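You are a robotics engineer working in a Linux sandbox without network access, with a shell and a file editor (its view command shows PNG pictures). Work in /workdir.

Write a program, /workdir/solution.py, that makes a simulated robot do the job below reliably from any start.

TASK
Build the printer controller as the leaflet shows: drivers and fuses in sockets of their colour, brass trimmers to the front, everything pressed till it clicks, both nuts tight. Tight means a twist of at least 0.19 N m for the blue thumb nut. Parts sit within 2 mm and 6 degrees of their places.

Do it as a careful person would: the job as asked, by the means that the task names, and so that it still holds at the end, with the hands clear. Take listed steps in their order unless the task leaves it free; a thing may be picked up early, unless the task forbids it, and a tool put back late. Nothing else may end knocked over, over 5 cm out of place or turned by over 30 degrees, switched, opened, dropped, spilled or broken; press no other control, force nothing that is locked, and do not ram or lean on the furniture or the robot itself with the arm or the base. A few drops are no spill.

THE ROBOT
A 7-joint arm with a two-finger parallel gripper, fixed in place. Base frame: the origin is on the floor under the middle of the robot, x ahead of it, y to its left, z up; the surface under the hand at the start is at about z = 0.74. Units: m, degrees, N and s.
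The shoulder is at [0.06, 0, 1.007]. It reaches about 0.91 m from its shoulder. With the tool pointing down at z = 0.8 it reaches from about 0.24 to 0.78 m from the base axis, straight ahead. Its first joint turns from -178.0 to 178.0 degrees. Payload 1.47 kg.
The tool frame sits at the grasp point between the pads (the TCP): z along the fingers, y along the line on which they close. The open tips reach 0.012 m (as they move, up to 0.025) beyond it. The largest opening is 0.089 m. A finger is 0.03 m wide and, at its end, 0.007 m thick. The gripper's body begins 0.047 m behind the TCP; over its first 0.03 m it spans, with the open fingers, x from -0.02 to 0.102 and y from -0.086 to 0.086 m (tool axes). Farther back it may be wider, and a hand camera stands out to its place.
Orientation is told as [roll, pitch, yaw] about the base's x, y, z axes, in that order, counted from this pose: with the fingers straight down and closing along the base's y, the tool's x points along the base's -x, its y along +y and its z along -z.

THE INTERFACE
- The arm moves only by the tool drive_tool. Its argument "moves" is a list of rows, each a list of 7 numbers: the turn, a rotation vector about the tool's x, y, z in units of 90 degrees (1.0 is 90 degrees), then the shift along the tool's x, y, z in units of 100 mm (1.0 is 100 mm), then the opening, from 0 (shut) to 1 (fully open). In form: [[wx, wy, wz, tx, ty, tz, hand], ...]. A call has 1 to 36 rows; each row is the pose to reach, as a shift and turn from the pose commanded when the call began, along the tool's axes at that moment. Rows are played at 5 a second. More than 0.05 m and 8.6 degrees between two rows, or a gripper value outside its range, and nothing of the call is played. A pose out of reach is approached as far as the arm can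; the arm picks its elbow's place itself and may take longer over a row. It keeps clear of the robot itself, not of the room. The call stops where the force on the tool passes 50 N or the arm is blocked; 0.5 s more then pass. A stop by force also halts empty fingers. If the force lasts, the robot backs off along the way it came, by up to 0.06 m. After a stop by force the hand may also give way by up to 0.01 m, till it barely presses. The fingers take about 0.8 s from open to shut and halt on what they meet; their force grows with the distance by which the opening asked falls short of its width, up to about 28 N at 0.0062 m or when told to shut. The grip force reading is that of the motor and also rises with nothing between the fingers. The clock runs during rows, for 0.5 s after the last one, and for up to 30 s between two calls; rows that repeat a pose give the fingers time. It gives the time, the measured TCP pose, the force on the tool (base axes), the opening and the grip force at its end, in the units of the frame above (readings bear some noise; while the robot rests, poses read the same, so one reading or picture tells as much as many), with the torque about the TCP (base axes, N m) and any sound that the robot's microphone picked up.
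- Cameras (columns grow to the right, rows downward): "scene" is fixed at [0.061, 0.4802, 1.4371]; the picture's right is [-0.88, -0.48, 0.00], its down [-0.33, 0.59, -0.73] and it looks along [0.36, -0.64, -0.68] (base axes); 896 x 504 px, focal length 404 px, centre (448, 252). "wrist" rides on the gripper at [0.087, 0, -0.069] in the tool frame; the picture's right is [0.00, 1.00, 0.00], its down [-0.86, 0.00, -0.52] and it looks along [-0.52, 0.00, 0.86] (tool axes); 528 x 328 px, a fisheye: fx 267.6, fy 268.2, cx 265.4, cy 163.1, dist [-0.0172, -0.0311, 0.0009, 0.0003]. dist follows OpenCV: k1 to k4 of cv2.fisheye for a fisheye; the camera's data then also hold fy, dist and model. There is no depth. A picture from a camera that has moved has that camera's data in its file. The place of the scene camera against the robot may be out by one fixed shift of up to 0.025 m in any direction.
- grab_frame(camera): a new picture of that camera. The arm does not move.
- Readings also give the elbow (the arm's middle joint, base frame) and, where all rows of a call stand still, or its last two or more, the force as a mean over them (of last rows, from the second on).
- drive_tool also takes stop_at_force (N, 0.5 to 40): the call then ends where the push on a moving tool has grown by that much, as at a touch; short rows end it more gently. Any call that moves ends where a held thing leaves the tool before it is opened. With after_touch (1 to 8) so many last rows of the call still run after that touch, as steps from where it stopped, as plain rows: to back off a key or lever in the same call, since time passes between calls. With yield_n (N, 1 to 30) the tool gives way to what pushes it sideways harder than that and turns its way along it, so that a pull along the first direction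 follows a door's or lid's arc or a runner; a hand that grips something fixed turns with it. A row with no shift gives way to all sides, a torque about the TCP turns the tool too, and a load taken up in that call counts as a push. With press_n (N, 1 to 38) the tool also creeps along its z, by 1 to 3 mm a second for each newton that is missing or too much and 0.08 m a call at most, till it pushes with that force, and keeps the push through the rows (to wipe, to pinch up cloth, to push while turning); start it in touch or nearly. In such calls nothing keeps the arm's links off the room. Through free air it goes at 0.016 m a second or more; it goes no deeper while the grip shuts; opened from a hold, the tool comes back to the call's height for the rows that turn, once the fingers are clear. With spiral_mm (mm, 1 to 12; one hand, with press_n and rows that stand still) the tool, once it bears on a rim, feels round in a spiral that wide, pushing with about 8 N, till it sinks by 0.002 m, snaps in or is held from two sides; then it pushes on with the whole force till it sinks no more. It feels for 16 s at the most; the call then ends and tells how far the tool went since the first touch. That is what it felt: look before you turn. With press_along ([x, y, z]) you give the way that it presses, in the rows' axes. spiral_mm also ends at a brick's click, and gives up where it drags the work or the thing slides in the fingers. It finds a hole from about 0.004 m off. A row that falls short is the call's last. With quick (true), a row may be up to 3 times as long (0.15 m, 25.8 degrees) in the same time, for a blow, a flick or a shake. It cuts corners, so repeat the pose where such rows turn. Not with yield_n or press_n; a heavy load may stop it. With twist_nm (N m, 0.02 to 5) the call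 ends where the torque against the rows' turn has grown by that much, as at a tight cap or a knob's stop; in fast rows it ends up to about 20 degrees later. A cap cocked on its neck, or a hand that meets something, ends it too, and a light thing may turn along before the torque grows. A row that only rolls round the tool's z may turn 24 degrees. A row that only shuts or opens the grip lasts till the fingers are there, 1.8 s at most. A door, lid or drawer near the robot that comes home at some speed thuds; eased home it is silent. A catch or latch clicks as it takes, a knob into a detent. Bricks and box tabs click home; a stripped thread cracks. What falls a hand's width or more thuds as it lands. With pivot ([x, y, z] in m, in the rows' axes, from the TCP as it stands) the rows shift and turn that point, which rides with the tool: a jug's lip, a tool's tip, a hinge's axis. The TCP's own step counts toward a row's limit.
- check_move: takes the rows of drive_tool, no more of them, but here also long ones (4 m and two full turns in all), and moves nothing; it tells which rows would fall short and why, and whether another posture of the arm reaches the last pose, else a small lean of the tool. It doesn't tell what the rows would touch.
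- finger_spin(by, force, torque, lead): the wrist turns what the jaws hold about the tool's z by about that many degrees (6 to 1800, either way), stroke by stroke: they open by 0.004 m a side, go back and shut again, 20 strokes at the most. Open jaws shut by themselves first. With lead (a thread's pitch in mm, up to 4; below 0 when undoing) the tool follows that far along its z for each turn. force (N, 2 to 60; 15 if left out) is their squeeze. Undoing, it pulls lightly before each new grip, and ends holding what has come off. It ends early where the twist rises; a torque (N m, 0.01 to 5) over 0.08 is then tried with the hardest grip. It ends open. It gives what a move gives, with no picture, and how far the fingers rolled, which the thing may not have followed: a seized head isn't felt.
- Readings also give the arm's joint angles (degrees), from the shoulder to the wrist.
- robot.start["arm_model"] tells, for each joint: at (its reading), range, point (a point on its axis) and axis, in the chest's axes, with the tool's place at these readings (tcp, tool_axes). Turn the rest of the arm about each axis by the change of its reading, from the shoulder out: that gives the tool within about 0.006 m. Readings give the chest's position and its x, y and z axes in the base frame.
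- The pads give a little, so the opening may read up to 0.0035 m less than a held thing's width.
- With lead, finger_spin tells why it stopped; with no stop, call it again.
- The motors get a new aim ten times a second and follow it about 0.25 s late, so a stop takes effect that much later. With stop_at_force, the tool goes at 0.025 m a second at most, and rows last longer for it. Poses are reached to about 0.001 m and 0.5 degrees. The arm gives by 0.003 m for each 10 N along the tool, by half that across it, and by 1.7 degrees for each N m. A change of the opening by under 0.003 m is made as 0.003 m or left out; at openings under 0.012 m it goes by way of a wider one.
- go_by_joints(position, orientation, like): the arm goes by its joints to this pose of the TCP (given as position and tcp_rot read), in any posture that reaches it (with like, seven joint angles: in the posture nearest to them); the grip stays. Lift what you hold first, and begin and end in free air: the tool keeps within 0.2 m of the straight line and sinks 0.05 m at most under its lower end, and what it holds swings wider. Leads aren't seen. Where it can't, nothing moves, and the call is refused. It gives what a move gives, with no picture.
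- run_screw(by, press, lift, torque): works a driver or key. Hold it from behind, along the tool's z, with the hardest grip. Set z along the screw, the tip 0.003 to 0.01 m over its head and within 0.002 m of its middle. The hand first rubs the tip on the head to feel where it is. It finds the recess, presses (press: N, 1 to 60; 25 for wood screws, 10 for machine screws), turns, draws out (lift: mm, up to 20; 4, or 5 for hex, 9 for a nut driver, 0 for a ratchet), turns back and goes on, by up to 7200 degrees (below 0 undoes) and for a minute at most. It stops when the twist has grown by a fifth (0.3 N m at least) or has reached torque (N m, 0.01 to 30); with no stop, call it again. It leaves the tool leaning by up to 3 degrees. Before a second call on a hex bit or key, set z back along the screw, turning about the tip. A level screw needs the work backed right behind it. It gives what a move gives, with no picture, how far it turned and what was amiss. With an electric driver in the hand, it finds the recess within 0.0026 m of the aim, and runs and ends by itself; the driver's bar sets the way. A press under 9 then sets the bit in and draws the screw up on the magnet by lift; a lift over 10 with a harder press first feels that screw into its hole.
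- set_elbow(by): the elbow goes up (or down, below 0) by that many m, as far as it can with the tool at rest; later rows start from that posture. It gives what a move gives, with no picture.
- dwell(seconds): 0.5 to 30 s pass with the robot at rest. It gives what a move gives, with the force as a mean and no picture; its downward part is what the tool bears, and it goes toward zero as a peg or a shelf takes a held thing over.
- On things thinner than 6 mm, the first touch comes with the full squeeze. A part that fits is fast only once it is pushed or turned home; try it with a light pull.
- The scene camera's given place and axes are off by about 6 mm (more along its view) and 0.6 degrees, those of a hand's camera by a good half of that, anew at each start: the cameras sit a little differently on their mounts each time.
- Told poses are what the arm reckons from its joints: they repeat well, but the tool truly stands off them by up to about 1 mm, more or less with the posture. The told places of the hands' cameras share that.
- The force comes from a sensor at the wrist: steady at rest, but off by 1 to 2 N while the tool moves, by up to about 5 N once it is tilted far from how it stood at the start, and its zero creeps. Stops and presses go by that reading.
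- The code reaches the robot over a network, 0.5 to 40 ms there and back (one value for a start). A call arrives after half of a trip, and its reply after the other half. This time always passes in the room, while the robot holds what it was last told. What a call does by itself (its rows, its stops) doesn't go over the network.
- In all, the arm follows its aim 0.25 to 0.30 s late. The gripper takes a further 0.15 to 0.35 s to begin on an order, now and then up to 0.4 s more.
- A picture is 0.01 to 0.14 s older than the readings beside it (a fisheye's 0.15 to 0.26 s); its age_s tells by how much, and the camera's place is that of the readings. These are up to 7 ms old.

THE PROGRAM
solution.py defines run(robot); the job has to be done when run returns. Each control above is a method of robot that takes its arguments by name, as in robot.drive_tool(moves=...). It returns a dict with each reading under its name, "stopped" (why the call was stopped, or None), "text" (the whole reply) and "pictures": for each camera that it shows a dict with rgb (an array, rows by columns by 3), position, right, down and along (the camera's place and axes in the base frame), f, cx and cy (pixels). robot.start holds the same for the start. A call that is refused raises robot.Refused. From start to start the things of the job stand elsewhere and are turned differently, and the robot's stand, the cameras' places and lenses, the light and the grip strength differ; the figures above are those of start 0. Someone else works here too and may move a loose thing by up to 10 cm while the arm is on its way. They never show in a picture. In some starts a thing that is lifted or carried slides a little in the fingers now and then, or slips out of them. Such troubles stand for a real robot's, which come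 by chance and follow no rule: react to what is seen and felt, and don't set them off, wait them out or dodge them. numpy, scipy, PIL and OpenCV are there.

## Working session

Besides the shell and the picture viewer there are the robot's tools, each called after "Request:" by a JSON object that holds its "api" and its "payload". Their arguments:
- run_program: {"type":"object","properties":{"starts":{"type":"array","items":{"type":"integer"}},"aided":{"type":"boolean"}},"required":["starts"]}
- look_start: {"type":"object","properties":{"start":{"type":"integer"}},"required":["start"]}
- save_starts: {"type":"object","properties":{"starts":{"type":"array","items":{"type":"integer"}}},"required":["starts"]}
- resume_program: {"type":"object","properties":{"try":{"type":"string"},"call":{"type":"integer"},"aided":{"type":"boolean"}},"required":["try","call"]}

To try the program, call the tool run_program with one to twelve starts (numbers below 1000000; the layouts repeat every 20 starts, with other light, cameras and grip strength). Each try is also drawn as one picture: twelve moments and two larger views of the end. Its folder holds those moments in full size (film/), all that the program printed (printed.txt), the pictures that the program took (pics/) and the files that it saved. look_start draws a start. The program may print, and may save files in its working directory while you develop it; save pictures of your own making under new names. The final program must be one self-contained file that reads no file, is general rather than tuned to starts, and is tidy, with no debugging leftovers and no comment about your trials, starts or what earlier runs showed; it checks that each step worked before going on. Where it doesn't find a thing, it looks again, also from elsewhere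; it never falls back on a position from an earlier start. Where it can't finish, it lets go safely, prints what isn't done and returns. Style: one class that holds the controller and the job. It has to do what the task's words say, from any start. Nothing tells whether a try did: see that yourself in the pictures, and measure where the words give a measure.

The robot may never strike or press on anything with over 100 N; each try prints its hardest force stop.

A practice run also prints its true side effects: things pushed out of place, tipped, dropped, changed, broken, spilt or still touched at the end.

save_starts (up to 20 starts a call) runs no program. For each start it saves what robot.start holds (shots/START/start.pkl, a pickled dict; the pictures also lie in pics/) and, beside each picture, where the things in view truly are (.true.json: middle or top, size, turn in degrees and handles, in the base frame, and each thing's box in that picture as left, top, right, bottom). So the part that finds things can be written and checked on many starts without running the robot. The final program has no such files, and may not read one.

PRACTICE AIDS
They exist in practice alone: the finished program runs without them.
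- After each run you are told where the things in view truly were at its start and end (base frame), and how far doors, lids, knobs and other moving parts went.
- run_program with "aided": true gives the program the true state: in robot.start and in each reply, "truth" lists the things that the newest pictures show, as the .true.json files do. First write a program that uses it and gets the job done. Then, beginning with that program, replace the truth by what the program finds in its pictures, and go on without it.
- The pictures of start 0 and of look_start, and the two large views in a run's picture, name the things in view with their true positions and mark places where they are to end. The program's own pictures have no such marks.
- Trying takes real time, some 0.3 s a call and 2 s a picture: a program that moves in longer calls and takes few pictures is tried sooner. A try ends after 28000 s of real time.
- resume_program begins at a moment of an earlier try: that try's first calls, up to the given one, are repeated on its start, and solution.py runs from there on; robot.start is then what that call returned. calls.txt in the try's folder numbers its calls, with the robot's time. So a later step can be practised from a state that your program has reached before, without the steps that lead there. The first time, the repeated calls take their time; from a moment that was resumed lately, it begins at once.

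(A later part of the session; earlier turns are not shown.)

View /workdir/v/a.png

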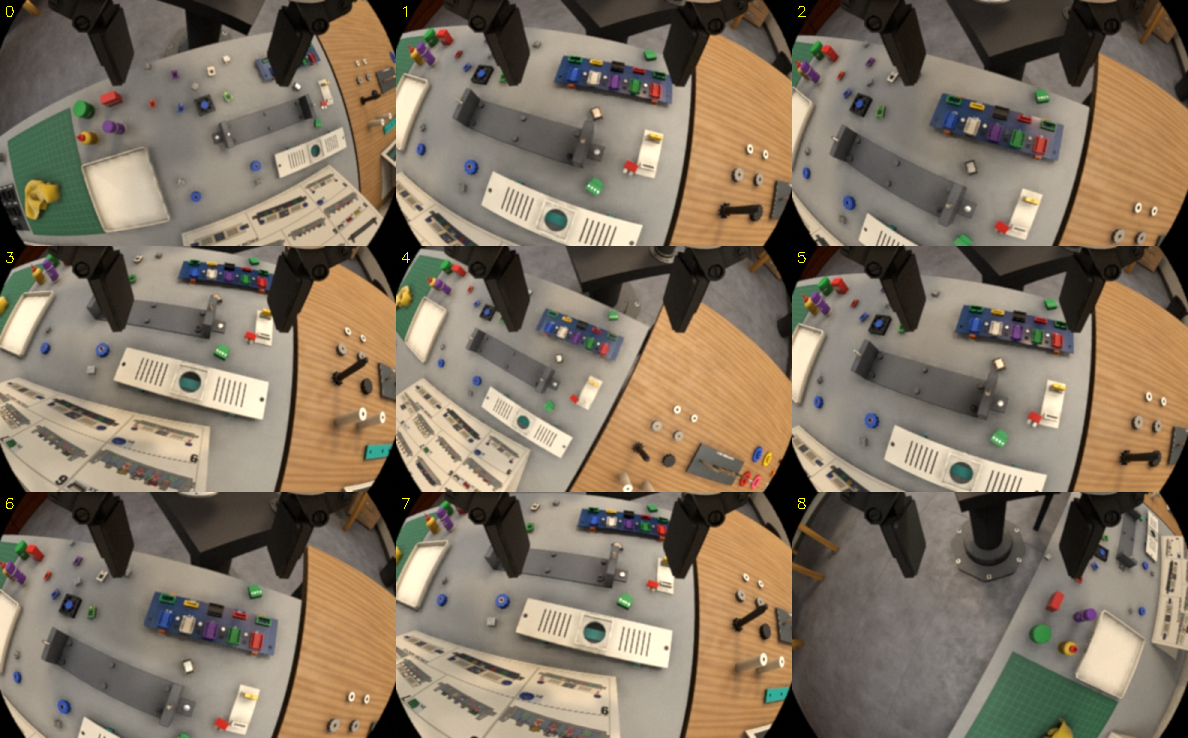

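```bash
cd /workdir && wc -l src/*.py && cat src/a_geom.py src/b_fit.py
```

```text
  122 src/a_geom.py
  249 src/b_fit.py
  166 src/c_parts.py
  182 src/d_arm.py
  231 src/e_find.py
  589 src/f_class.py
   98 src/z_dev.py
 1637 total
import functools
import itertools
from types import SimpleNamespace as Record

import cv2
import numpy as np
from scipy.optimize import least_squares
from scipy.spatial.transform import Rotation

MM = 1e-3
X, Y, Z = np.eye(3)


# ---------------------------------------------------------------- poses (4 x 4, metres)

def pose(at=(0, 0, 0), rot=np.eye(3)):
    T = np.eye(4)
    T[:3, :3], T[:3, 3] = rot, at
    return T


def shift(*by):
    return pose(np.ravel(by))


def turn(axis, degrees):
    return pose(rot=Rotation.from_rotvec(np.multiply(axis, degrees), degrees=True).as_matrix())


DOWN = turn(X, 180)


def inv(T):
    return pose(-T[:3, :3].T @ T[:3, 3], T[:3, :3].T)


def apply(T, points):
    return np.asarray(points) @ T[:3, :3].T + T[:3, 3]


def nudge(T, twist):
    """T shifted along the outer axes and turned about its own origin."""
    return pose(T[:3, 3] + twist[:3], Rotation.from_rotvec(twist[3:]).as_matrix() @ T[:3, :3])


def twist_between(A, B):
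    """The twist that nudges A into B."""
    return np.r_[B[:3, 3] - A[:3, 3], Rotation.from_matrix(B[:3, :3] @ A[:3, :3].T).as_rotvec()]


def apart(A, B):
    """Distance (m) and angle (degrees) between two poses."""
    twist = twist_between(A, B)
    return np.linalg.norm(twist[:3]), np.degrees(np.linalg.norm(twist[3:]))


def heading(vector):
    return np.degrees(np.arctan2(vector[1], vector[0]))


def level(T, z):
    """T set level at a height."""
    return shift(*T[:2, 3], z) @ turn(Z, heading(T[:3, 0]))


def wrap(degrees):
    return (degrees + 180) % 360 - 180


def unit(vector):
    return vector / np.linalg.norm(vector, axis=-1, keepdims=True)


# ---------------------------------------------------------------- views (a fisheye, or with no lens a pinhole)

def project(view, points):
    """Pixels of points in the base frame."""
    p = apply(inv(view.camera), points)
    r = np.hypot(p[..., 0], p[..., 1]) + 1e-12
    angle = np.minimum(np.arctan2(r, p[..., 2]), 1.5)
    bent = np.tan(angle) if view.lens is None else angle * np.polyval(view.lens, angle ** 2)
    return view.centre + view.focal * p[..., :2] * (bent / r)[..., None]


def rays(view, pixels):
    """Unit directions in the base frame through pixels."""
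    p = (np.asarray(pixels, float) - view.centre) / view.focal
    bent = np.hypot(p[..., 0], p[..., 1]) + 1e-12
    angle = np.arctan(bent)
    for _ in range(0 if view.lens is None else 6):
        angle = np.minimum(bent / np.polyval(view.lens, angle ** 2), 1.5)
    local = np.concatenate([p * (np.sin(angle) / bent)[..., None], np.cos(angle)[..., None]], -1)
    return local @ view.camera[:3, :3].T


def on_level(view, pixels, z):
    """Where the rays through pixels meet the level z."""
    ray, eye = rays(view, pixels), view.camera[:3, 3]
    return eye + ray * ((z - eye[2]) / np.minimum(ray[..., 2], -0.05))[..., None]


def sample(view, image, points, outside=0):
    """What an image of this view shows at a grid of points."""
    uv = project(view, points).astype(np.float32)
    return cv2.remap(image, uv[..., 0], uv[..., 1], cv2.INTER_LINEAR, borderValue=(outside,) * 3)


def pixel_grid(size):
    return np.dstack(np.meshgrid(np.arange(size[0]), np.arange(size[1])))


def plan_view(view, middle, half, step):
    """The view as a camera in its place, looking straight down, would show a square round middle."""
    eye, n = view.camera[:3, 3], int(2 * half / step)
    plan = Record(camera=shift(eye) @ DOWN, focal=(eye[2] - middle[2]) / step, lens=None, size=(n, n), step=step,
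                  centre=(n - 1) / 2 + (eye - middle)[:2] * (1, -1) / step)
    points = on_level(plan, pixel_grid(plan.size), middle[2])
    coarser = step * view.focal[0] / np.linalg.norm(eye - middle)
    plan.rgb = sample(view, blur(view.rgb, 0.4 * coarser), points)
    plan.hidden = sample(view, view.hidden.astype(np.float32), points, outside=1) > 0
    plan.softness = np.hypot(view.softness / coarser, 0.4)
    return plan

# ---------------------------------------------------------------- solid models

def prism(paint, outline, low, high, axis=2):
    """A solid over an anticlockwise outline, from low to high along an axis (all in mm)."""
    outline = np.asarray(outline, float)
    ring = [np.roll(np.c_[outline, np.full(len(outline), h)], axis + 1, axis=1) * MM for h in (low, high)]
    faces = [ring[1], ring[0][::-1]]
    if high - low > 0.1:
        faces += [np.array([ring[0][i - 1], ring[0][i], ring[1][i], ring[1][i - 1]]) for i in range(len(outline))]
    return Record(paint=paint, faces=faces, low=ring[0].min(0), high=ring[1].max(0))


def block(paint, x, y, z):
    """A box; a side is (from, to), or one length about zero."""
    x, y, z = (sorted(side) if np.ndim(side) else (-side / 2, side / 2) for side in (x, y, z))
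    return prism(paint, [(x[0], y[0]), (x[1], y[0]), (x[1], y[1]), (x[0], y[1])], *z)


def rod(paint, at, across, span, axis=2):
    angles = np.linspace(0, 2 * np.pi, 16, endpoint=False)
    return prism(paint, np.add(at, across / 2 * np.c_[np.cos(angles), np.sin(angles)]), *span, axis)


def about(middle, length):
    return middle - length / 2, middle + length / 2


def mark(height):
    """The span of a flat mark on a face at this height."""
    return height, height + 0.02


def frame(paint, at, size, wall, z):
    """Four walls round a rectangular opening; size is taken over the walls."""
    (x, y), (w, d) = at, size
    return ([block(paint, about(x, w), about(y + s * (d - wall) / 2, wall), z) for s in (-1, 1)]
            + [block(paint, about(x + s * (w - wall) / 2, wall), about(y, d - 2 * wall), z) for s in (-1, 1)])


def build(solids):
    """A model to draw: faces of one paint that look the same way share a shade."""
    shades, faces, points = {}, [], []
    for index, solid in enumerate(solids):
        for corners in solid.faces:
            after = np.roll(corners, -1, 0)
            normal = unit(np.cross(corners, after).sum(0))
            main = int(np.argmax(np.abs(normal) + [1e-6, 0, 0]))
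            shade = shades.setdefault((solid.paint, "-+"[int(normal[main] > 0)] + "xyz"[main]), len(shades) + 1)
            first = len(points)
            for a, b in zip(corners, after):
                points += list(np.linspace(a, b, 1 + int(np.linalg.norm(b - a) / (8 * MM)), endpoint=False))
            faces.append((index, shade, slice(first, len(points)), normal, normal @ corners[0]))
    solid, shade, span, normal, offset = zip(*faces)
    return Record(points=np.array(points), solid=np.array(solid), shade=np.array((0,) + shade), span=span,
                  normal=np.array(normal), offset=np.array(offset), shades=shades,
                  low=np.array([s.low for s in solids]), high=np.array([s.high for s in solids]))


def resting(model, up):
    """The pose in which a model rests on the origin's level with one of its axes up."""
    T = DOWN if up[2] == -1 else pose(rot=Rotation.align_vectors([Z], [up])[0].as_matrix())
    points = apply(T, model.points)
    return shift(*-(points.min(0) + points.max(0))[:2] / 2, -points[:, 2].min()) @ T


def back_to_front(model, eye):
    """The faces turned to the eye (in the model's frame), in the order in which to paint them."""
    low, high = model.low[:, None], model.high[:, None]
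    below = high <= model.low + 1e-7
    above = low >= model.high - 1e-7
    cannot_hide = ((below & (eye >= high)) | (above & (eye <= low))).any(-1)
    hides = ~cannot_hide & cannot_hide.T
    waiting = hides.sum(1) - 0.1 * np.linalg.norm((model.low + model.high) / 2 - eye, axis=1)
    rank = np.zeros(len(waiting))
    for step in range(len(waiting)):
        solid = np.argmin(waiting)
        rank[solid], waiting[solid] = step, np.inf
        waiting -= hides[:, solid]
    facing = np.flatnonzero(model.normal @ eye > model.offset)
    return facing[np.argsort(rank[model.solid[facing]], kind="stable")]


def draw(view, model, T, window=None, fine=1):
    """Face numbers (0 is none) in a window (left, top, right, bottom) of the view."""
    left, top, right, bottom = window or (0, 0, *view.size)
    uv = project(view, apply(T, model.points))
    uv = np.round((((uv - (left, top) + 0.5) * fine) - 0.5) * 16).astype(np.int32)
    image = np.zeros(((bottom - top) * fine, (right - left) * fine), np.uint16)
    for face in back_to_front(model, apply(inv(T), view.camera[:3, 3])):
        cv2.fillPoly(image, [uv[model.span[face]]], int(face) + 1, shift=4)
    return image


def window_round(view, points, margin):
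    uv = project(view, points)
    low = np.clip(np.floor(uv.min(0) - margin), 0, view.size)
    high = np.clip(np.ceil(uv.max(0) + margin), 0, view.size)
    return tuple(int(v) for v in (*low, *high))


def grow(mask, by):
    disc = cv2.getStructuringElement(cv2.MORPH_ELLIPSE, (2 * by + 1,) * 2)
    return cv2.dilate(mask.astype(np.uint8), disc) > 0


def blur(image, sigma):
    return cv2.GaussianBlur(image, (0, 0), sigma, borderType=cv2.BORDER_REPLICATE).reshape(image.shape)


# ---------------------------------------------------------------- fitting a model to a picture

def coverage(view, model, faces, fine):
    """The share of each pixel that each shade covers, as blurred as the camera shows it."""
    h, w = faces.shape[0] // fine, faces.shape[1] // fine
    shade = model.shade[faces]
    present = np.flatnonzero(np.bincount(shade.ravel()))
    column = np.zeros(present[-1] + 1, int)
    column[present] = np.arange(len(present))
    cell = (np.arange(h * fine) // fine)[:, None] * w + np.arange(w * fine) // fine
    count = np.bincount((cell * len(present) + column[shade]).ravel(), minlength=w * h * len(present))
    return present, blur(count.reshape(h, w, -1).astype(np.float32) / fine ** 2, view.softness)


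def pixel_flow(view, model, T, faces, window, used):
    """How each used pixel of the drawn model moves with a twist of its pose."""
    left, top, right, bottom = window
    ray = rays(view, np.dstack(np.meshgrid(np.arange(left, right), np.arange(top, bottom))))
    eye = view.camera[:3, 3]
    normals = np.r_[[Z], model.normal @ T[:3, :3].T]
    gaps = np.r_[0, model.offset + normals[1:] @ (T[:3, 3] - eye)]
    depth = np.where(faces > 0, gaps[faces] / np.minimum((ray * normals[faces]).sum(-1), -1e-3), 9)
    depth = np.clip(depth, 0.02, 9).astype(np.float32)
    close, wide = (cv2.erode(depth, np.ones((size, size), np.uint8)) for size in (3, 25))
    point = eye + ray[used] * np.minimum(np.where(close < 9, close, wide), 1)[used, None]
    pixel = project(view, point)
    flow = np.stack([project(view, point + 1e-5 * axis) - pixel for axis in (X, Y, Z)], -1) / 1e-5
    return np.concatenate([flow, np.cross((point - T[:3, 3])[:, None], flow)], -1)


def compare(view, model, T, scale=1.0, tile=36):
    """Draws the model at T and compares its edges with the picture's. Light and glare are unknown, so
    each shade gets the colour that suits the picture best, tile by tile.

    Gives the normal equations of a step of the pose, the shades' colours, and how much of the edges
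    round the model is explained; None if too little of the model is in sight."""
    reach = int(2 + 2 * scale)
    window = left, top, right, bottom = window_round(view, apply(T, model.points), 2 * reach + 2)
    w, h = right - left, bottom - top
    if min(w, h) < 12:
        return None
    fine = 4 if w * h < 20000 else 3
    faces = draw(view, model, T, window, fine)
    coarse = faces[fine // 2::fine, fine // 2::fine]
    free = ~view.hidden[top:bottom, left:right]
    used = grow(coarse > 0, reach) & free
    if (used & (coarse > 0)).sum() < 30:
        return None
    present, cover = coverage(view, model, faces, fine)
    picture = view.rgb[top:bottom, left:right]
    weight = free.astype(np.float32)[..., None]
    near, far = (blur(weight, s * scale) + 1e-6 for s in (0.6, 2.2))

    def edges(image):
        image = blur(image * weight, 0.6 * scale)
        return image / near - blur(image, 2.12 * scale) / far

    basis, seen, cover = edges(cover), edges(picture)[used], cover[used]
    row, col = np.nonzero(used)
    slope = np.stack([basis[row, np.minimum(col + 1, w - 1)] - basis[row, np.maximum(col - 1, 0)],
                      basis[np.minimum(row + 1, h - 1), col] - basis[np.maximum(row - 1, 0), col]], -1) / 2
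    basis, area = basis[used], cover.sum(0)
    plain = (cover.T @ picture[used]) / (area[:, None] + 1e-3)
    flow = pixel_flow(view, model, T, coarse, window, used)

    size = tile * max(1, scale / 2)
    across, down = (max(1, int(length / size)) for length in (w, h))
    tiles = row * down // h * across + col * across // w
    information, pull, left_over, tint = np.zeros((6, 6)), np.zeros(6), 0.0, np.zeros_like(plain)
    for number in np.unique(tiles):
        here = tiles == number
        shades = np.abs(basis[here]).max(0) > 2e-3
        A, b = basis[here][:, shades], seen[here]
        trust = np.ones((len(b), 1))
        for _ in range(2):
            solver = np.linalg.inv((A * trust).T @ A + 0.01 * np.eye(shades.sum()))
            colours = solver @ ((A * trust).T @ b + 0.01 * plain[shades])
            miss = b - A @ colours
            error = (miss ** 2).sum(1)
            trust = 1 / (1 + error / (6 * error.mean() + 1e-5))[:, None]
        jacobian = -(colours.T @ slope[here][:, shades]) @ flow[here]
        flat = jacobian.reshape(len(b), -1)
        jacobian = (flat - A @ (solver @ ((A * trust).T @ flat))).reshape(-1, 6)
        noise = 10 * scale ** 2 * (error.mean() + 0.1 * (b ** 2).sum(1).mean() + 2e-5)
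        weighted = jacobian * np.repeat(trust, 3, 0) / noise
        information += weighted.T @ jacobian
        pull += weighted.T @ miss.ravel()
        left_over += error.sum()
        tint[shades] += cover[here][:, shades].sum(0)[:, None] * colours
    names = [next((name for name, n in model.shades.items() if n == shade), None) for shade in present]
    energy = float((seen ** 2).sum())
    return Record(pose=T, information=information, pull=pull, gain=energy - left_over, score=1 - left_over / energy,
                  colours=dict(zip(names, tint / (area[:, None] + 1e-3))), areas=dict(zip(names, area)),
                  sight=(used & (coarse > 0)).sum() / (coarse > 0).sum())


def fit(views, model, T, spread, scales=(2, 1, 1), axes=np.eye(3)):
    """The pose near T that suits the pictures best. spread tells how far (mm along, then degrees about
    the given axes) it may be expected to lie off."""
    both = np.kron(np.eye(2), axes)
    prior = both @ np.diag(np.r_[np.multiply(spread[:3], MM), np.radians(spread[3:])] ** -2.0) @ both.T
    start = T
    for scale in scales:
        for _ in range(4):
            results = [result for view in views if (result := compare(view, model, T, scale))]
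            if not results:
                return None
            information = sum(result.information for result in results)
            pull = sum(result.pull for result in results) - prior @ twist_between(start, T)
            step = np.linalg.solve(information + prior, pull)
            before, after = (project(views[0], apply(S, model.points)) for S in (T, nudge(T, step)))
            moved = np.abs(after - before).max()
            T = nudge(T, step * min(1, 3 * scale / (moved + 1e-9)))
            if moved < 0.12 * scale:
                break
    return Record(pose=T, information=information, score=np.mean([result.score for result in results]),
                  gain=sum(result.gain for result in results))


def solve_mount(views, model, T, mount, told):
    """The camera's mount and the pose of a level thing at T's height that make all views of it agree."""
    arm_error = np.diag(np.r_[[0.3 * MM] * 3, [0.0015] * 3] ** 2)
    doubt = np.r_[[4 * MM] * 3, [0.008] * 3, 1, 1, 0.05 * MM, 0.001, 0.001, 1]
    for scales in ((4, 3, 2), (2, 1), (1,)):
        sightings = []
        for view in views:
            view.camera = view.tool @ mount
            result = fit([view], model, T, np.multiply((2, 2, 2, 0.4, 0.4, 0.4), scales[0]), scales)
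            if result:
                weight = np.linalg.inv(np.linalg.inv(result.information + np.eye(6)) + arm_error)
                sightings.append((view.tool, inv(view.camera) @ result.pose, np.linalg.cholesky(weight).T))

        def misses(x):
            return np.concatenate([x / doubt] + [w @ twist_between(nudge(T, x[6:]), tool @ nudge(told, x[:6]) @ seen)
                                                 for tool, seen, w in sightings])

        x = least_squares(misses, np.zeros(12), x_scale=MM, loss="soft_l1").x
        mount, T = nudge(told, x[:6]), level(nudge(T, x[6:]), T[2, 3])
    return mount, T
```

```bash
cd /workdir && cat src/c_parts.py src/d_arm.py
```

```text
# ---------------------------------------------------------------- the kit (mm; x right, y back, z up from the foot)

SIDES = (-1, 1)
DRIVER_COLOURS = ("red", "green", "purple", "white", "blue")
DRIVER_X = (-68.2, -34.1, 0, 34.1, 68.2)
BACK_ROW, FRONT_ROW = 14.5, -17.8
FUSE_X = {"red": -37.5, "yellow": 37.5}
HEADER_X = (-74.5, 74.5)
STUD_X = (-108.6, 108.6)
SLOT_Y = 22
STAND, HOLDER_PLATE = 12 * MM, 4 * MM
NUT_PITCH, NUT_TWIST = 1.4, 0.25


def base_solids():
    solids = [block("slate", 205.2, 57.2, (0, 4.1))]
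    for s in SIDES:
        solids += [block("slate", (s * 102.6, s * 114.8), 57.2, (0, 43)),
                   block("slate", (s * 114.8, s * 136.6), 24, (0, 4)),
                   rod("steel", (s * 127.4, 0), 8.7, (4, 5.8)),
                   rod("steel", (s * 108.6, 0), 4.8, (43, 58)),
                   rod("slate", (s * 92, 18), 4.5, (10, 16))]
    return solids + [rod("slate", (x, s * 18), 9.5, (4.1, 10)) for x in (-92, 0, 92) for s in SIDES]


def socket_solids(paint, x, y, crosswise=False):
    def bar(paint, offset, width, length, z):
        if crosswise:
            return block(paint, about(x, length), about(y + offset, width), z)
        return block(paint, about(x + offset, width), about(y, length), z)

    return ([bar(paint, 0, 7.6, 22.85, (1.6, 7.3))] + [bar(paint, s * 6.35, 5.1, 22.85, (1.6, 9.9)) for s in SIDES]
            + [bar("dark " + paint, s * 6.35, 2.4, 20.5, mark(9.9)) for s in SIDES])


def board_solids():
    solids = [block("navy", 200, 58, (0, 1.6))] + [rod("black", (s * 91.6, 18), 4.4, mark(1.6)) for s in SIDES]
    for paint, x in zip(DRIVER_COLOURS, DRIVER_X):
        solids += socket_solids(paint, x, BACK_ROW)
    for x in (-51.2, -17.1, 17.1, 51.2):
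        solids += [block("black", about(x, 5.6), about(19, 5.6), (1.6, 2.9)), rod("steel", (x, 8.1), 5.2, (1.6, 6))]
    for paint, x in FUSE_X.items():
        solids += [block(paint, about(x, 21.3), about(FRONT_ROW, 7.1), (1.6, 8.7)),
                   block("dark " + paint, about(x, 18.4), about(FRONT_ROW, 2.8), mark(8.7))]
    for x in HEADER_X:
        solids += frame("pine", (x, FRONT_ROW), (22.5, 11.4), 1.3, (1.6, 9.6))
    return solids + socket_solids("black", 0, FRONT_ROW, crosswise=True)


def cover_solids():
    solids = [block("white", 230, 58.2, (0, 3.9)), rod("teal", (0, 0), 31.8, mark(3.9))]
    solids += frame("white", (0, 0), (47.2, 47.2), 2.4, (3.9, 7.5))
    for s in SIDES:
        solids.append(rod("steel", (s * 108.5, 0), 7.2, mark(3.9)))
        solids += [block("black", about(s * (39 + 8 * i), 1.8), 36.2, mark(3.9)) for i in range(6)]
    return solids


def module_solids(paint):
    solids = [block(paint, 15.2, 20.3, (8.6, 10.1))]
    for s in SIDES:
        solids.append(block("black", about(s * 6.35, 2.5), 20.3, (6, 8.6)))
        for y in (np.arange(8) - 3.5) * 2.54:
            solids += [block("brass", about(s * 6.35, 0.7), about(y, 0.7), (0, 6)),
                       block("brass", about(s * 6.35, 1.2), about(y, 1.2), mark(10.1))]
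    return solids


def driver_solids(paint):
    return module_solids(paint) + [block("black", 9, about(2, 9), (10.1, 11.1)),
                                   rod("brass", (0, -7.8), 4.3, (10.1, 11.7))]


def radio_solids():
    return module_solids("black") + [block("steel", 9.8, 13.7, (10.1, 12.8))]


def sink_solids():
    return ([block("metal", 13, 13, (0, 2.4)), block("dark metal", 13, 13, mark(2.4))]
            + [block("metal", about(i * 2.975, 1.1), 13, (2.42, 11.6)) for i in range(-2, 3)])


def fuse_solids(paint):
    return ([block(paint, 18.8, 5, (7, 19))] + [block("steel", about(s * 4.6, 5.2), 0.8, (0, 7)) for s in SIDES]
            + [block("dark " + paint, about(s * 1.3, 1.8), 3, mark(19)) for s in SIDES])


def terminal_solids():
    solids = [block("green", 21, 11, (8, 21)), block("green", 18, 7, (0, 8))]
    for x in (np.arange(4) - 1.5) * 5.05:
        solids += [rod("steel", (15, x), 3.1, span, axis=1) for span in ((-5.52, -5.5), mark(5.5))]
        solids.append(block("black", about(x, 3), 3.8, mark(21)))
    return solids


def fan_solids():
    corners = [(18, -20), (20, -18), (20, 18), (18, 20), (-18, 20), (-20, 18), (-20, -18), (-18, -20)]
    return ([prism("black", corners, 0, 10), rod("dark black", (0, 0), 36, mark(10)),
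             rod("blue", (0, 0), 16.4, mark(10.03))]
            + [rod("slate", (x * 15.6, y * 15.6), 4.4, mark(10)) for x in SIDES for y in SIDES])


def nut_solids():
    return [rod("blue", (0, 0), 24.5, (0, 12)), rod("brass", (0, 0), 9.4, mark(12)),
            rod("black", (0, 0), 6.3, mark(12.03))]


def holder_solids():
    solids = [block("ivory", 31.2, 71.8, (0, 4))]
    for s in SIDES:
        solids += [block("ivory", 22, about(s * SLOT_Y, 7.5), (4, 12)),
                   block("dark ivory", 17, about(s * SLOT_Y, 3), mark(12))]
    return solids


class Part(Record):
    __eq__, __hash__ = object.__eq__, object.__hash__


def kind(name, solids, period, tips, entry, rests=(Z,), falls=(-Z, X, Y), shank=16.3, stand=0):
    """A kind of part. It looks the same after a turn by period. rests are the axes that may point up as it lies
    ready, falls those that may after a mishap. The fingertips reach down to the height tips on it, or to shank
    when it is taken lying. It meets its place at entry over its seat. Upright, it waits at the height stand."""
    model = build(solids)
    low, high = model.points.min(0), model.points.max(0)

    def lying(ups):
        return [(shift(0, 0, stand * MM), period) if up is Z else (resting(model, up), period if up[2] == -1 else 360)
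                for up in ups]

    return Part(name=name, model=model, paint=solids[0].paint, size=high - low, middle=(low + high) / 2,
                radius=np.linalg.norm(high - low) / 2, period=period, rests=lying(rests), falls=lying(falls),
                tips=tips * MM, entry=entry * MM, shank=shank * MM, stand=stand * MM)


BASE = build(base_solids())
HOLDER = kind("fuse holder", holder_solids(), 180, 0, 0)
BOARD = kind("board", board_solids(), 360, -4, 5, stand=12)
COVER = kind("cover", cover_solids(), 180, -4, 15, stand=12)
DRIVERS = [kind(paint + " driver", driver_solids(paint), 360, 5.6, 6, falls=(-Z, X, Y, -Y)) for paint in DRIVER_COLOURS]
SINK = kind("heat sink", sink_solids(), 180, 3, 2)
FUSES = [kind(paint + " fuse", fuse_solids(paint), 180, 10, 5, (Z, Y), (Y + 0.4 * Z, Y - 0.4 * Z, -Z, X), 12.5, 5)
         for paint in FUSE_X]
RADIO = kind("radio module", radio_solids(), 180, 5.6, 6)
TERMINAL = kind("terminal block", terminal_solids(), 180, 11, 7, (Z, Y), (-Z, X))
FAN = kind("fan", fan_solids(), 90, 5, 4)
NUT = kind("thumb nut", nut_solids(), 30, 3, 7)
SMALL_PARTS = [*DRIVERS, SINK, *FUSES, RADIO, TERMINAL, FAN, NUT]


def leaflet():
    """The steps in their order: a part and its seat on the base."""
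    def on_board(x, y, z):
        return shift(x * MM, y * MM, (11 + z) * MM)

    return [(BOARD, on_board(0, 0, 0)),
            *((driver, on_board(x, BACK_ROW, 4.2)) for driver, x in zip(DRIVERS, DRIVER_X)),
            *((SINK, on_board(x, BACK_ROW + 2, 15.4)) for x in DRIVER_X),
            *((fuse, on_board(x, FRONT_ROW, 4.2)) for fuse, x in zip(FUSES, FUSE_X.values())),
            (RADIO, on_board(0, FRONT_ROW, 4.2) @ turn(Z, 90)),
            *((TERMINAL, on_board(x, FRONT_ROW, 2.6)) for x in HEADER_X),
            (COVER, shift(0, 0, 43.8 * MM)),
            (FAN, shift(0, 0, 48 * MM)),
            *((NUT, shift(x * MM, 0, 48 * MM)) for x in STUD_X)]


# ---------------------------------------------------------------- the hand

SHOULDER, SHOULDER_HEIGHT = np.array([0.06, 0, 0]), 1.007
FULL_GAP = 89 * MM
TRAVEL = 0.15


def hand_pose(at, side, tilt=0):
    """The fingers pointing down at a place, the camera toward the heading side, then swung up by tilt."""
    return shift(at) @ turn(Z, side) @ DOWN @ turn(Y, tilt)


def tip_reach(gap):
    """How far the fingertips stand out beyond the TCP."""
    return np.interp(gap / MM, (0, 13, 22, 40, 58, 67, 89), (24.8, 25.3, 25.3, 24.2, 21.7, 19.5, 12.6)) * MM


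def opening_for(gap):
    return float(np.interp(gap / MM, (0, 12.9, 22.1, 36, 70.9, 88.8), (0, 0.15, 0.25, 0.4, 0.8, 1)))


def hand_boxes(gap):
    """Boxes (low and high corner, tool frame) round the fingers, their linkage, the body, camera and wrist."""
    g, tip = gap / 2 / MM, tip_reach(gap) / MM
    finger = [((-15, g, tip - 19), (15, g + 7.5, tip)), ((-15, g, tip - 45), (15, g + 12.5, tip - 17)),
              ((-17, g, tip - 58), (17, g + 20, tip - 42)), ((-19, g, -55), (19, g + 38, tip - 52))]
    boxes = [np.sort(np.array(box) * (1, s, 1), axis=0) for box in finger for s in SIDES]
    return np.array(boxes + [((-26, -62, -77), (26, 62, -44)), ((-52, -55, -150), (52, 55, -77)),
                             ((20, -26, -100), (108, 26, -44)), ((-48, -48, -340), (48, 48, -150))]) * MM


@functools.lru_cache
def hand_points(gap):
    """Points that fill the hand's boxes, and the volume (cubic mm) that each stands for."""
    points, volumes = [], []
    for low, high in hand_boxes(gap):
        counts = np.clip(np.round((high - low) / (3 * MM)), 2, 8).astype(int)
        points += itertools.product(*map(np.linspace, low, high, counts))
        volumes += [np.prod((high - low) / MM / counts)] * np.prod(counts)
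    return np.array(points), np.array(volumes)


@functools.lru_cache
def fingers_closing(width, play):
    """Points of the hand as it closes on something from so many mm wider."""
    return np.concatenate([hand_points(gap)[0] for gap in (width - 2 * MM, width + play * MM)])


def corners_of(low, high):
    return np.array(list(itertools.product(*zip(low, high))))


def bearing(point):
    return heading(point - SHOULDER)


def to_stance(T, roll_near=0):
    """A pose as bearing, reach, height, roll of the wrist and lean: blending these keeps off the wrist's stop."""
    at, across = T[:3, 3], np.cross(-Z, T[:3, 2])
    lean = across / (np.linalg.norm(across) + 1e-12) * np.degrees(np.arctan2(np.linalg.norm(across), -T[2, 2]))
    roll = heading((turn(-lean, 1) @ T)[:3, 0]) - bearing(at)
    lean = apply(turn(Z, -bearing(at)), lean)
    return np.r_[bearing(at), np.hypot(*(at - SHOULDER)[:2]), at[2], roll_near + wrap(roll - roll_near), lean[:2]]


def from_stance(stance):
    angle, reach, height, roll, *lean = stance
    return shift(SHOULDER) @ turn(Z, angle) @ shift(reach, 0, height) @ turn((*lean, 0), 1) @ hand_pose((0, 0, 0), roll)


def roll_of(T):
    return abs(to_stance(T)[3])


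def overstretch(T):
    """How far the wrist would be beyond the arm's comfortable reach."""
    x, y, z = apply(inv(T), SHOULDER + SHOULDER_HEIGHT * Z)
    return max(np.hypot(np.hypot(x, y) - 0.076, z + 0.247) - 0.63, 0)


def subdivide(poses, metres, degrees):
    """The poses after the first, with enough between them that no step is longer than given."""
    steps = []
    for A, B in zip(poses, poses[1:]):
        length, angle = apart(A, B)
        n = int(max(length / metres, angle / degrees)) + 1
        steps += [nudge(A, twist_between(A, B) * k / n) for k in range(1, n + 1)]
    return steps


class Trouble(Exception):
    """A step that did not work out."""


def hidden_by_hand(view, margin):
    """The pixels that show the fingers or the lens's dark corners."""
    mask = np.uint8(np.linalg.norm(pixel_grid(view.size) - view.centre, axis=2) > view.focal[0] * 0.97)
    for box in hand_boxes(view.gap)[:8]:
        outline = cv2.convexHull(np.round(project(view, apply(view.tool, corners_of(*box)))).astype(np.int32))
        cv2.fillConvexPoly(mask, outline, 1)
    return grow(mask, margin)


# ---------------------------------------------------------------- ways to take hold

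SLANT = 60


def upright(T):
    return T[2, 2] > 0.85


def footing(part, T):
    """The level frame under the middle of a part, along its most level edges, and the part's size in it."""
    F = turn(Z, heading(T[:3, np.argmin(np.abs(T[2, :3]))]))
    points = apply(inv(F) @ T, part.model.points)
    low, high = points.min(0), points.max(0)
    return F @ shift(*(low + high)[:2] / 2, low[2]), high - low


def laid_flat(part, T, table):
    """T made exact, if it is nearly a pose in which the part rests flat on the table or on its stand; else None."""
    up = T[:3, :3] @ np.round(T[2, :3])
    flat = nudge(T @ shift(part.middle), np.r_[0, 0, 0, np.cross(up, Z)]) @ shift(-part.middle)
    foot = footing(part, flat)[0][2, 3] - table
    sink = min(foot, foot - (part.stand if upright(T) else HOLDER_PLATE), key=abs)
    if np.abs(T[2, :3]).max() > 0.996 and abs(sink) < (5 if part.tips < 0 else 2.5) * MM:
        return shift(0, 0, -sink) @ flat
    return None


def bite(flank, tip):
    """The share of a flank, given by its corners in the tool's frame, that a pad bears on."""
    x, _, z = np.linspace(*np.linspace(flank[:2], flank[2:], 6).transpose(1, 0, 2), 6).T
    return np.clip(np.minimum(tip - z, 15 * MM - np.abs(x)) / (1.5 * MM), 0, 1).mean()


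def grip_frames(part, T):
    """Frames in the part's middle with y along a way to close on it, and how far (degrees) that is off its edges."""
    up = np.argmax(np.abs(T[2, :3]))
    F = T @ pose(part.middle, np.roll(np.eye(3), -up - 1, axis=1) * np.sign([T[2, up], 1, T[2, up]]))
    if upright(T):
        return [(F @ turn(Z, side), 0) for side in range(0, 360, min(90, part.period))]
    return [(S @ turn(Z, side), abs((side + 45) % 90 - 45)) for S in (F, level(F, F[2, 3])) for side in range(0, 360, 15)]


def top_grips(part, T, floor):
    """Grips from above, raised where floor (the height of what is under points) is in the hand's way.
    Only the plain ones, centred and straight, leave room to fit the part."""
    for F, skew in grip_frames(part, T):
        points = apply(inv(F) @ T, part.model.points)
        (_, left, foot), (_, right, _) = points.min(0), points.max(0)
        width, tip = right - left, tip_reach(right - left)
        flanks = [np.clip(points[np.abs(points[:, 1] - y) < MM], -15 * MM, 15 * MM) for y in (left, right)]
        stagger = max(flank[:, 0].min() for flank in flanks) - min(flank[:, 0].max() for flank in flanks)
        flanks = [apply(F, corners_of(flank.min(0), flank.max(0))[[0, 1, 4, 5]]) for flank in flanks]
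        leans = (0, -12, 12, -24, 24, 36, 48) if part.tips > 0 else (0,)
        for offset, lean, play in itertools.product((0, -4, 4, -8, 8, -12, 12), leans, (10, 5) * int(width < 70 * MM)):
            tool = F @ hand_pose((offset * MM, (left + right) / 2, foot + part.tips * upright(T)), 0, lean) @ shift(0, 0, -tip)
            hand = apply(tool, fingers_closing(round(width, 3), play))
            raised = max(np.max(floor(hand) - hand[:, 2]) + 0.8 * MM, 0)
            tool = shift(0, 0, raised) @ tool
            share = min(bite(apply(inv(tool), flank), tip) for flank in flanks)
            cost = max(200 / (share + 0.01) ** 2 - 500, 0) + 10 * skew + 50 * max(stagger, 0) / MM
            yield Record(tool=tool, width=width, gap=width + play * MM, slanted=False, share=share, skew=skew, stagger=stagger,
                         plain=lean == 0 and raised < 2 * MM and (abs(offset) < 5 or part.tips < 0),
                         cost=cost + 8 * abs(offset) + 6 * abs(lean) + 15 * (10 - play))


def slanted_grips(part, T):
    """Grips on a lying part from which a quarter turn of the hand brings its top up, or nearer to that."""
    F, size = footing(part, T)
    for side in range(0, 360, 90):
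        ahead = F @ turn(Z, side)
        length, width = size[:2] if side % 180 == 0 else size[1::-1]
        if ahead[:3, 0] @ T[:3, 2] < -0.9 or T[2, 2] < -0.9:
            corner = (length / 2 - min(part.shank, length + 1.5 * MM), 0, 0.6 * MM)
            tool = ahead @ hand_pose(corner, 0, SLANT) @ shift(15 * MM, 0, -tip_reach(width))
            yield Record(tool=tool, width=width, gap=width + 10 * MM, slanted=True, plain=False,
                         cost=20 * length / MM * (T[2, 2] < -0.9))
```

```bash
cd /workdir && cat src/e_find.py
```

```text
# ---------------------------------------------------------------- finding things by their looks

PAINTS = dict(red=(1.35, 0.35, 0.3), green=(0.45, 1.15, 0.62), purple=(0.78, 0.45, 1.05), white=(2, 1.95, 1.85),
              blue=(0.42, 0.66, 1.35), yellow=(1.6, 1.35, 0.3), black=(0.33, 0.33, 0.34), brass=(1.5, 1.25, 0.75),
              metal=(1.7, 1.7, 1.7), steel=(1.3, 1.3, 1.3), slate=(0.62, 0.62, 0.65), navy=(0.28, 0.42, 0.72),
              pine=(0.4, 1, 0.6), teal=(0.4, 0.8, 0.75), ivory=(1.6, 1.55, 1.42))
HUES = dict(red=-8, yellow=-80, green=-132, blue=108, purple=55)
TABLE_GREY = 0.45


def face_colours(model, T):
    """The colours to be expected of the table and of each face."""
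    colours = np.full((len(model.shade), 3), TABLE_GREY, np.float32)
    upward = np.r_[1, np.maximum(model.normal @ T[2, :3], 0)]
    for (paint, _), shade in model.shades.items():
        here, dim = model.shade == shade, 0.3 if paint.endswith("metal") else 0.55
        light = (dim + (1 - dim) * upward[here, None]) * (0.4 if paint.startswith("dark") else 1)
        colours[here] *= light * PAINTS[paint.split()[-1]]
    return colours


def tones(rgb):
    """Logarithmic colours, with hue counting for more than brightness."""
    logs = np.log(rgb + 0.05)
    return 1.7 * logs - 0.7 * logs.mean(-1, keepdims=True)


def likeness(plan, model, T, margin=4):
    """How like the model (1 is exactly) the plan looks, for each shift of T; and the shift of the first entry."""
    window = left, top, right, bottom = window_round(plan, apply(T, model.points), margin + 1)
    faces = draw(plan, model, T, window, 4)
    drawn, solid = (cv2.resize(image, (right - left, bottom - top), interpolation=cv2.INTER_AREA)
                    for image in (face_colours(model, T)[faces], np.float32(faces > 0)))
    shadow = 0.5 * blur(solid, 5 * MM / plan.step) * (1 - solid)
    mask = grow(solid > 0.5, margin).astype(np.float32)
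    wanted = tones(blur(drawn * (1 - shadow[..., None]), plan.softness))
    wanted = (wanted - wanted[mask > 0].mean(0)) * mask[..., None]
    seen = tones(plan.rgb)
    seen[plan.hidden] = np.median(seen, axis=(0, 1))

    def slide(image, kernel):
        return cv2.matchTemplate(np.ascontiguousarray(image), kernel, cv2.TM_CCORR)

    spread = slide((seen ** 2).sum(2), mask) - sum(slide(seen[..., c], mask) ** 2 for c in range(3)) / mask.sum()
    return 2 * slide(seen, wanted) / (spread + (wanted ** 2).sum()), np.array([-left, -top])


def best_matches(plan, model, poses):
    """Each of the poses, shifted to where it suits the plan best, as (likeness, pose), the best first."""
    found = []
    for T in poses:
        scores, first = likeness(plan, model, T)
        _, score, _, at = cv2.minMaxLoc(scores)
        found.append((score, shift(*(first + at) * (plan.step, -plan.step), 0) @ T))
    return sorted(found, key=lambda match: -match[0])


def find_large(view, model, T, half, turns):
    """The likeness and pose of a large flat thing in a square round T, turned from it by up to so many degrees."""
    plan = plan_view(view, T[:3, 3], half, half / 110)
    _, rough = best_matches(plan, model, [T @ turn(Z, yaw) for yaw in range(-turns, turns, 5)])[0]
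    return best_matches(plan, model, [pose(T[:3, 3], rough[:3, :3]) @ turn(Z, yaw) for yaw in range(-3, 4)])[0]


# ---------------------------------------------------------------- a height map of the bench

CELL = 2 * MM
BENCH_CORNER, BENCH_CELLS = np.array([-0.38, -0.32]), (440, 340)
LEVELS = np.array([2, 6, 10, 14, 19, 25, 33, 43, 55, 70, 88, 108, 130]) * MM


def table_tone(views, base):
    """The colour that prevails round the base."""
    points = bench_points(base, 0)[60:260:4, 80:330:4]
    seen = [sample(view, tones(view.rgb), points)[sample(view, np.float32(~view.hidden), points) > 0.9] for view in views]
    return np.median(np.concatenate(seen), axis=0)


def bare_table(view, usual):
    """The pixels that show the table: large smooth patches of its usual colour."""
    tone = blur(tones(view.rgb), 0.9)
    slope = np.sqrt(sum((np.gradient(tone, axis=axis) ** 2).mean(2) for axis in (0, 1)))
    grey = (tone - usual).mean(2)
    alike = (np.abs(tone - usual - grey[..., None]).max(2) < 0.13) & (grey < 0.25) & (grey > -0.55) & ~view.hidden
    if not alike.any():
        return alike
    smooth = alike & ~grow(slope > 0.012 + 1.5 * np.percentile(slope[alike], 35), 1)
    _, patch, stats, _ = cv2.connectedComponentsWithStats(np.uint8(smooth), connectivity=4)
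    return grow(smooth & (stats[patch, cv2.CC_STAT_AREA] > 1200), 2) & ~view.hidden


def colourless(view, usual):
    """The view with everything of a strong colour left out."""
    coloured = np.ptp(blur(tones(view.rgb), 0.9) - usual, axis=2) > 0.5
    return Record(**{**vars(view), "hidden": view.hidden | coloured})


def bench_points(base, z):
    cells = BENCH_CORNER + pixel_grid(BENCH_CELLS) * CELL
    return apply(base, np.dstack([cells, np.full(cells.shape[:2], z)]))


def height_map(views, base):
    """How high things may stand on each cell, and the cells of the bench. Space is empty where a fifth of
    the views see the table through it."""
    masks = [np.dstack([view.bare, ~view.hidden]).astype(np.float32) for view in views]
    heights = np.zeros(BENCH_CELLS[::-1], np.float32)
    for z, above in zip(LEVELS, np.r_[LEVELS[1:], 0.2]):
        points = bench_points(base, z)
        bare, seen = sum((sample(view, mask, points) > 0.5) * 1 for view, mask in zip(views, masks)).transpose(2, 0, 1)
        if z == LEVELS[0]:
            stats = cv2.connectedComponentsWithStats(np.uint8(~grow(bare <= 0.7 * seen, 3)))[2][1:]
            left, top, width, depth, _ = stats[stats[:, cv2.CC_STAT_AREA].argmax()]
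            bench = np.zeros(bare.shape, bool)
            bench[max(top - 2, 0):top + depth + 2, max(left - 2, 0):left + width + 2] = True
        heights[(bare < np.maximum(seen / 5, 1)) & (seen > 0) & bench & (heights > z - 20 * MM)] = (z + above) / 2
    return heights, bench


def cells_of(points, base):
    """Row and column of the cells under points."""
    cells = np.round((apply(inv(base), points)[..., :2] - BENCH_CORNER) / CELL).astype(int)
    return tuple(np.clip(cells[..., i], 0, BENCH_CELLS[i] - 1) for i in (1, 0))


def solid_heights(model, T, base):
    """The height map of a model."""
    heights = np.zeros(BENCH_CELLS[::-1], np.float32)
    solids = [apply(T, corners_of(*box)) for box in zip(model.low, model.high)]
    for corners in sorted(solids, key=lambda corners: corners[:, 2].max()):
        outline = cv2.convexHull(np.int32(np.c_[cells_of(corners, base)[::-1]]))
        cv2.fillConvexPoly(heights, outline, corners[:, 2].max() - base[2, 3])
    return heights


def widened(heights, by):
    return cv2.dilate(heights, cv2.getStructuringElement(cv2.MORPH_ELLIPSE, (2 * round(by / CELL) + 1,) * 2))


def spot_at(point, area=1.0, search=8 * MM):
    """A place where a small part may be: area is that of the patch round it, matches how like each part it looks."""
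    return Record(at=point, area=area, search=search, matches={})


def spots_on(taken, base):
    """Points that cover the small things in a map of taken cells, each with the area of its patch."""
    taken = np.uint8(grow(~grow(~taken, 2), 2))
    _, patch, stats, _ = cv2.connectedComponentsWithStats(taken, connectivity=4)
    inside = cv2.distanceTransform(taken, cv2.DIST_L2, 5) * CELL
    inside = blur(inside * ~grow(inside > 34 * MM, 20), 1)
    points, spots = bench_points(base, 0), []
    while inside.max() > 4 * MM:
        cell = np.unravel_index(inside.argmax(), inside.shape)
        spots.append(spot_at(points[cell], stats[patch[cell], cv2.CC_STAT_AREA] * CELL ** 2))
        inside[np.linalg.norm(points - points[cell], axis=2) < max(15 * MM, 1.3 * inside.max())] = 0
    return spots


def plan_of(view, part, middle, search):
    step = max(np.linalg.norm(view.camera[:3, 3] - middle) / view.focal[0], part.radius / 26)
    return plan_view(view, middle, search + part.radius + 16 * step, step)


def find_small(view, part, rests, spot, search, turn_step=15):
    """How like a part the view looks within some distance of a spot: (likeness, pose), the best first."""
    plan = plan_of(view, part, spot + 6 * MM * Z, search)
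    return best_matches(plan, part.model, [shift(spot) @ turn(Z, yaw) @ rest for rest, period in rests
                                           for yaw in range(0, period, turn_step)])


def views_of(views, spot):
    """The views that show a spot, those from straight above first."""
    def clear(view):
        ring = spot + 15 * MM * np.array([[X, Y, -X, -Y, 0 * Z]])
        return sample(view, np.float32(view.hidden), ring, outside=1).max() == 0

    return sorted(filter(clear, views), key=lambda view: np.linalg.norm(view.camera[:3, 3] - spot))


def likeness_at(views, part, T):
    """How like the part at this very pose the views look."""
    scores = []
    for view in views:
        field, (x, y) = likeness(plan_of(view, part, apply(T, part.middle), 0), part.model, T)
        scores.append(field[max(-y - 1, 0):2 - y, max(-x - 1, 0):2 - x].max())
    return float(np.mean(scores))


def has_its_colour(views, part, T, usual):
    """Whether the part's main paint shows where it should, judged against the table's usual tone."""
    own = [shade for (paint, _), shade in part.model.shades.items() if paint == part.paint]
    pixels = np.concatenate([view.rgb[np.isin(part.model.shade, own)[draw(view, part.model, T)] & ~view.hidden]
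                             for view in views])
    if not len(pixels):
        return False
    red, green, blue = np.median(tones(pixels), axis=0) - usual
    strength, hue = np.hypot(red - green, blue - green), heading((red - green, blue - green))
    return strength > 0.3 and abs(wrap(hue - HUES[part.paint])) < 22 if part.paint in HUES else strength < 0.55


def find_holder(views, spots):
    """The pose of the fuse holder at one of these spots, or None."""
    matches = [find_small(view.pale, HOLDER, HOLDER.rests, spot.at, 16 * MM)[0]
               for spot in spots if spot.area > 0.002 for view in views_of(views, spot.at)[:1]]
    results = [fit([view.pale for view in views_of(views, T[:3, 3])[:3]], HOLDER.model, T, (3, 3, 0.05, 0.05, 0.05, 8))
               for _, T in sorted(matches, key=lambda match: -match[0])[:8]]
    best = max(filter(None, results), key=lambda result: result.score, default=None)
    return best.pose if best and best.score > 0.5 else None


def recognise(views, part, rests, spot, search):
    """The pose of a part near a spot that suits close views best, with its fit and likeness; or None."""
    guesses = [sorted((match for view in views for match in find_small(view, part, [rest], spot, search, 10)),
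                      key=lambda match: -match[0]) for rest in rests]
    best, found = max(matches[0][0] for matches in guesses), []
    for matches in guesses:
        tried = []
        for score, T in matches:
            if score > 0.65 * best and all(apart(T, S)[1] > 40 for S in tried) and len(tried) < 4:
                tried.append(T)
                loose = (2, 2, 3, 2, 2, 6) if T[2, 2] > 0.9 else (2, 2, 3, 10, 10, 6)
                if result := fit(views, part.model, T, loose):
                    result.likeness = likeness_at(views, part, result.pose)
                    found.append(result)
    if not found:
        return None
    first = max(found, key=lambda result: result.score + result.likeness)
    rivals = [result for result in found if result.score + result.likeness > first.score + first.likeness - 0.25]
    return max(rivals, key=lambda result: result.gain / abs(first.gain) + result.likeness)
```

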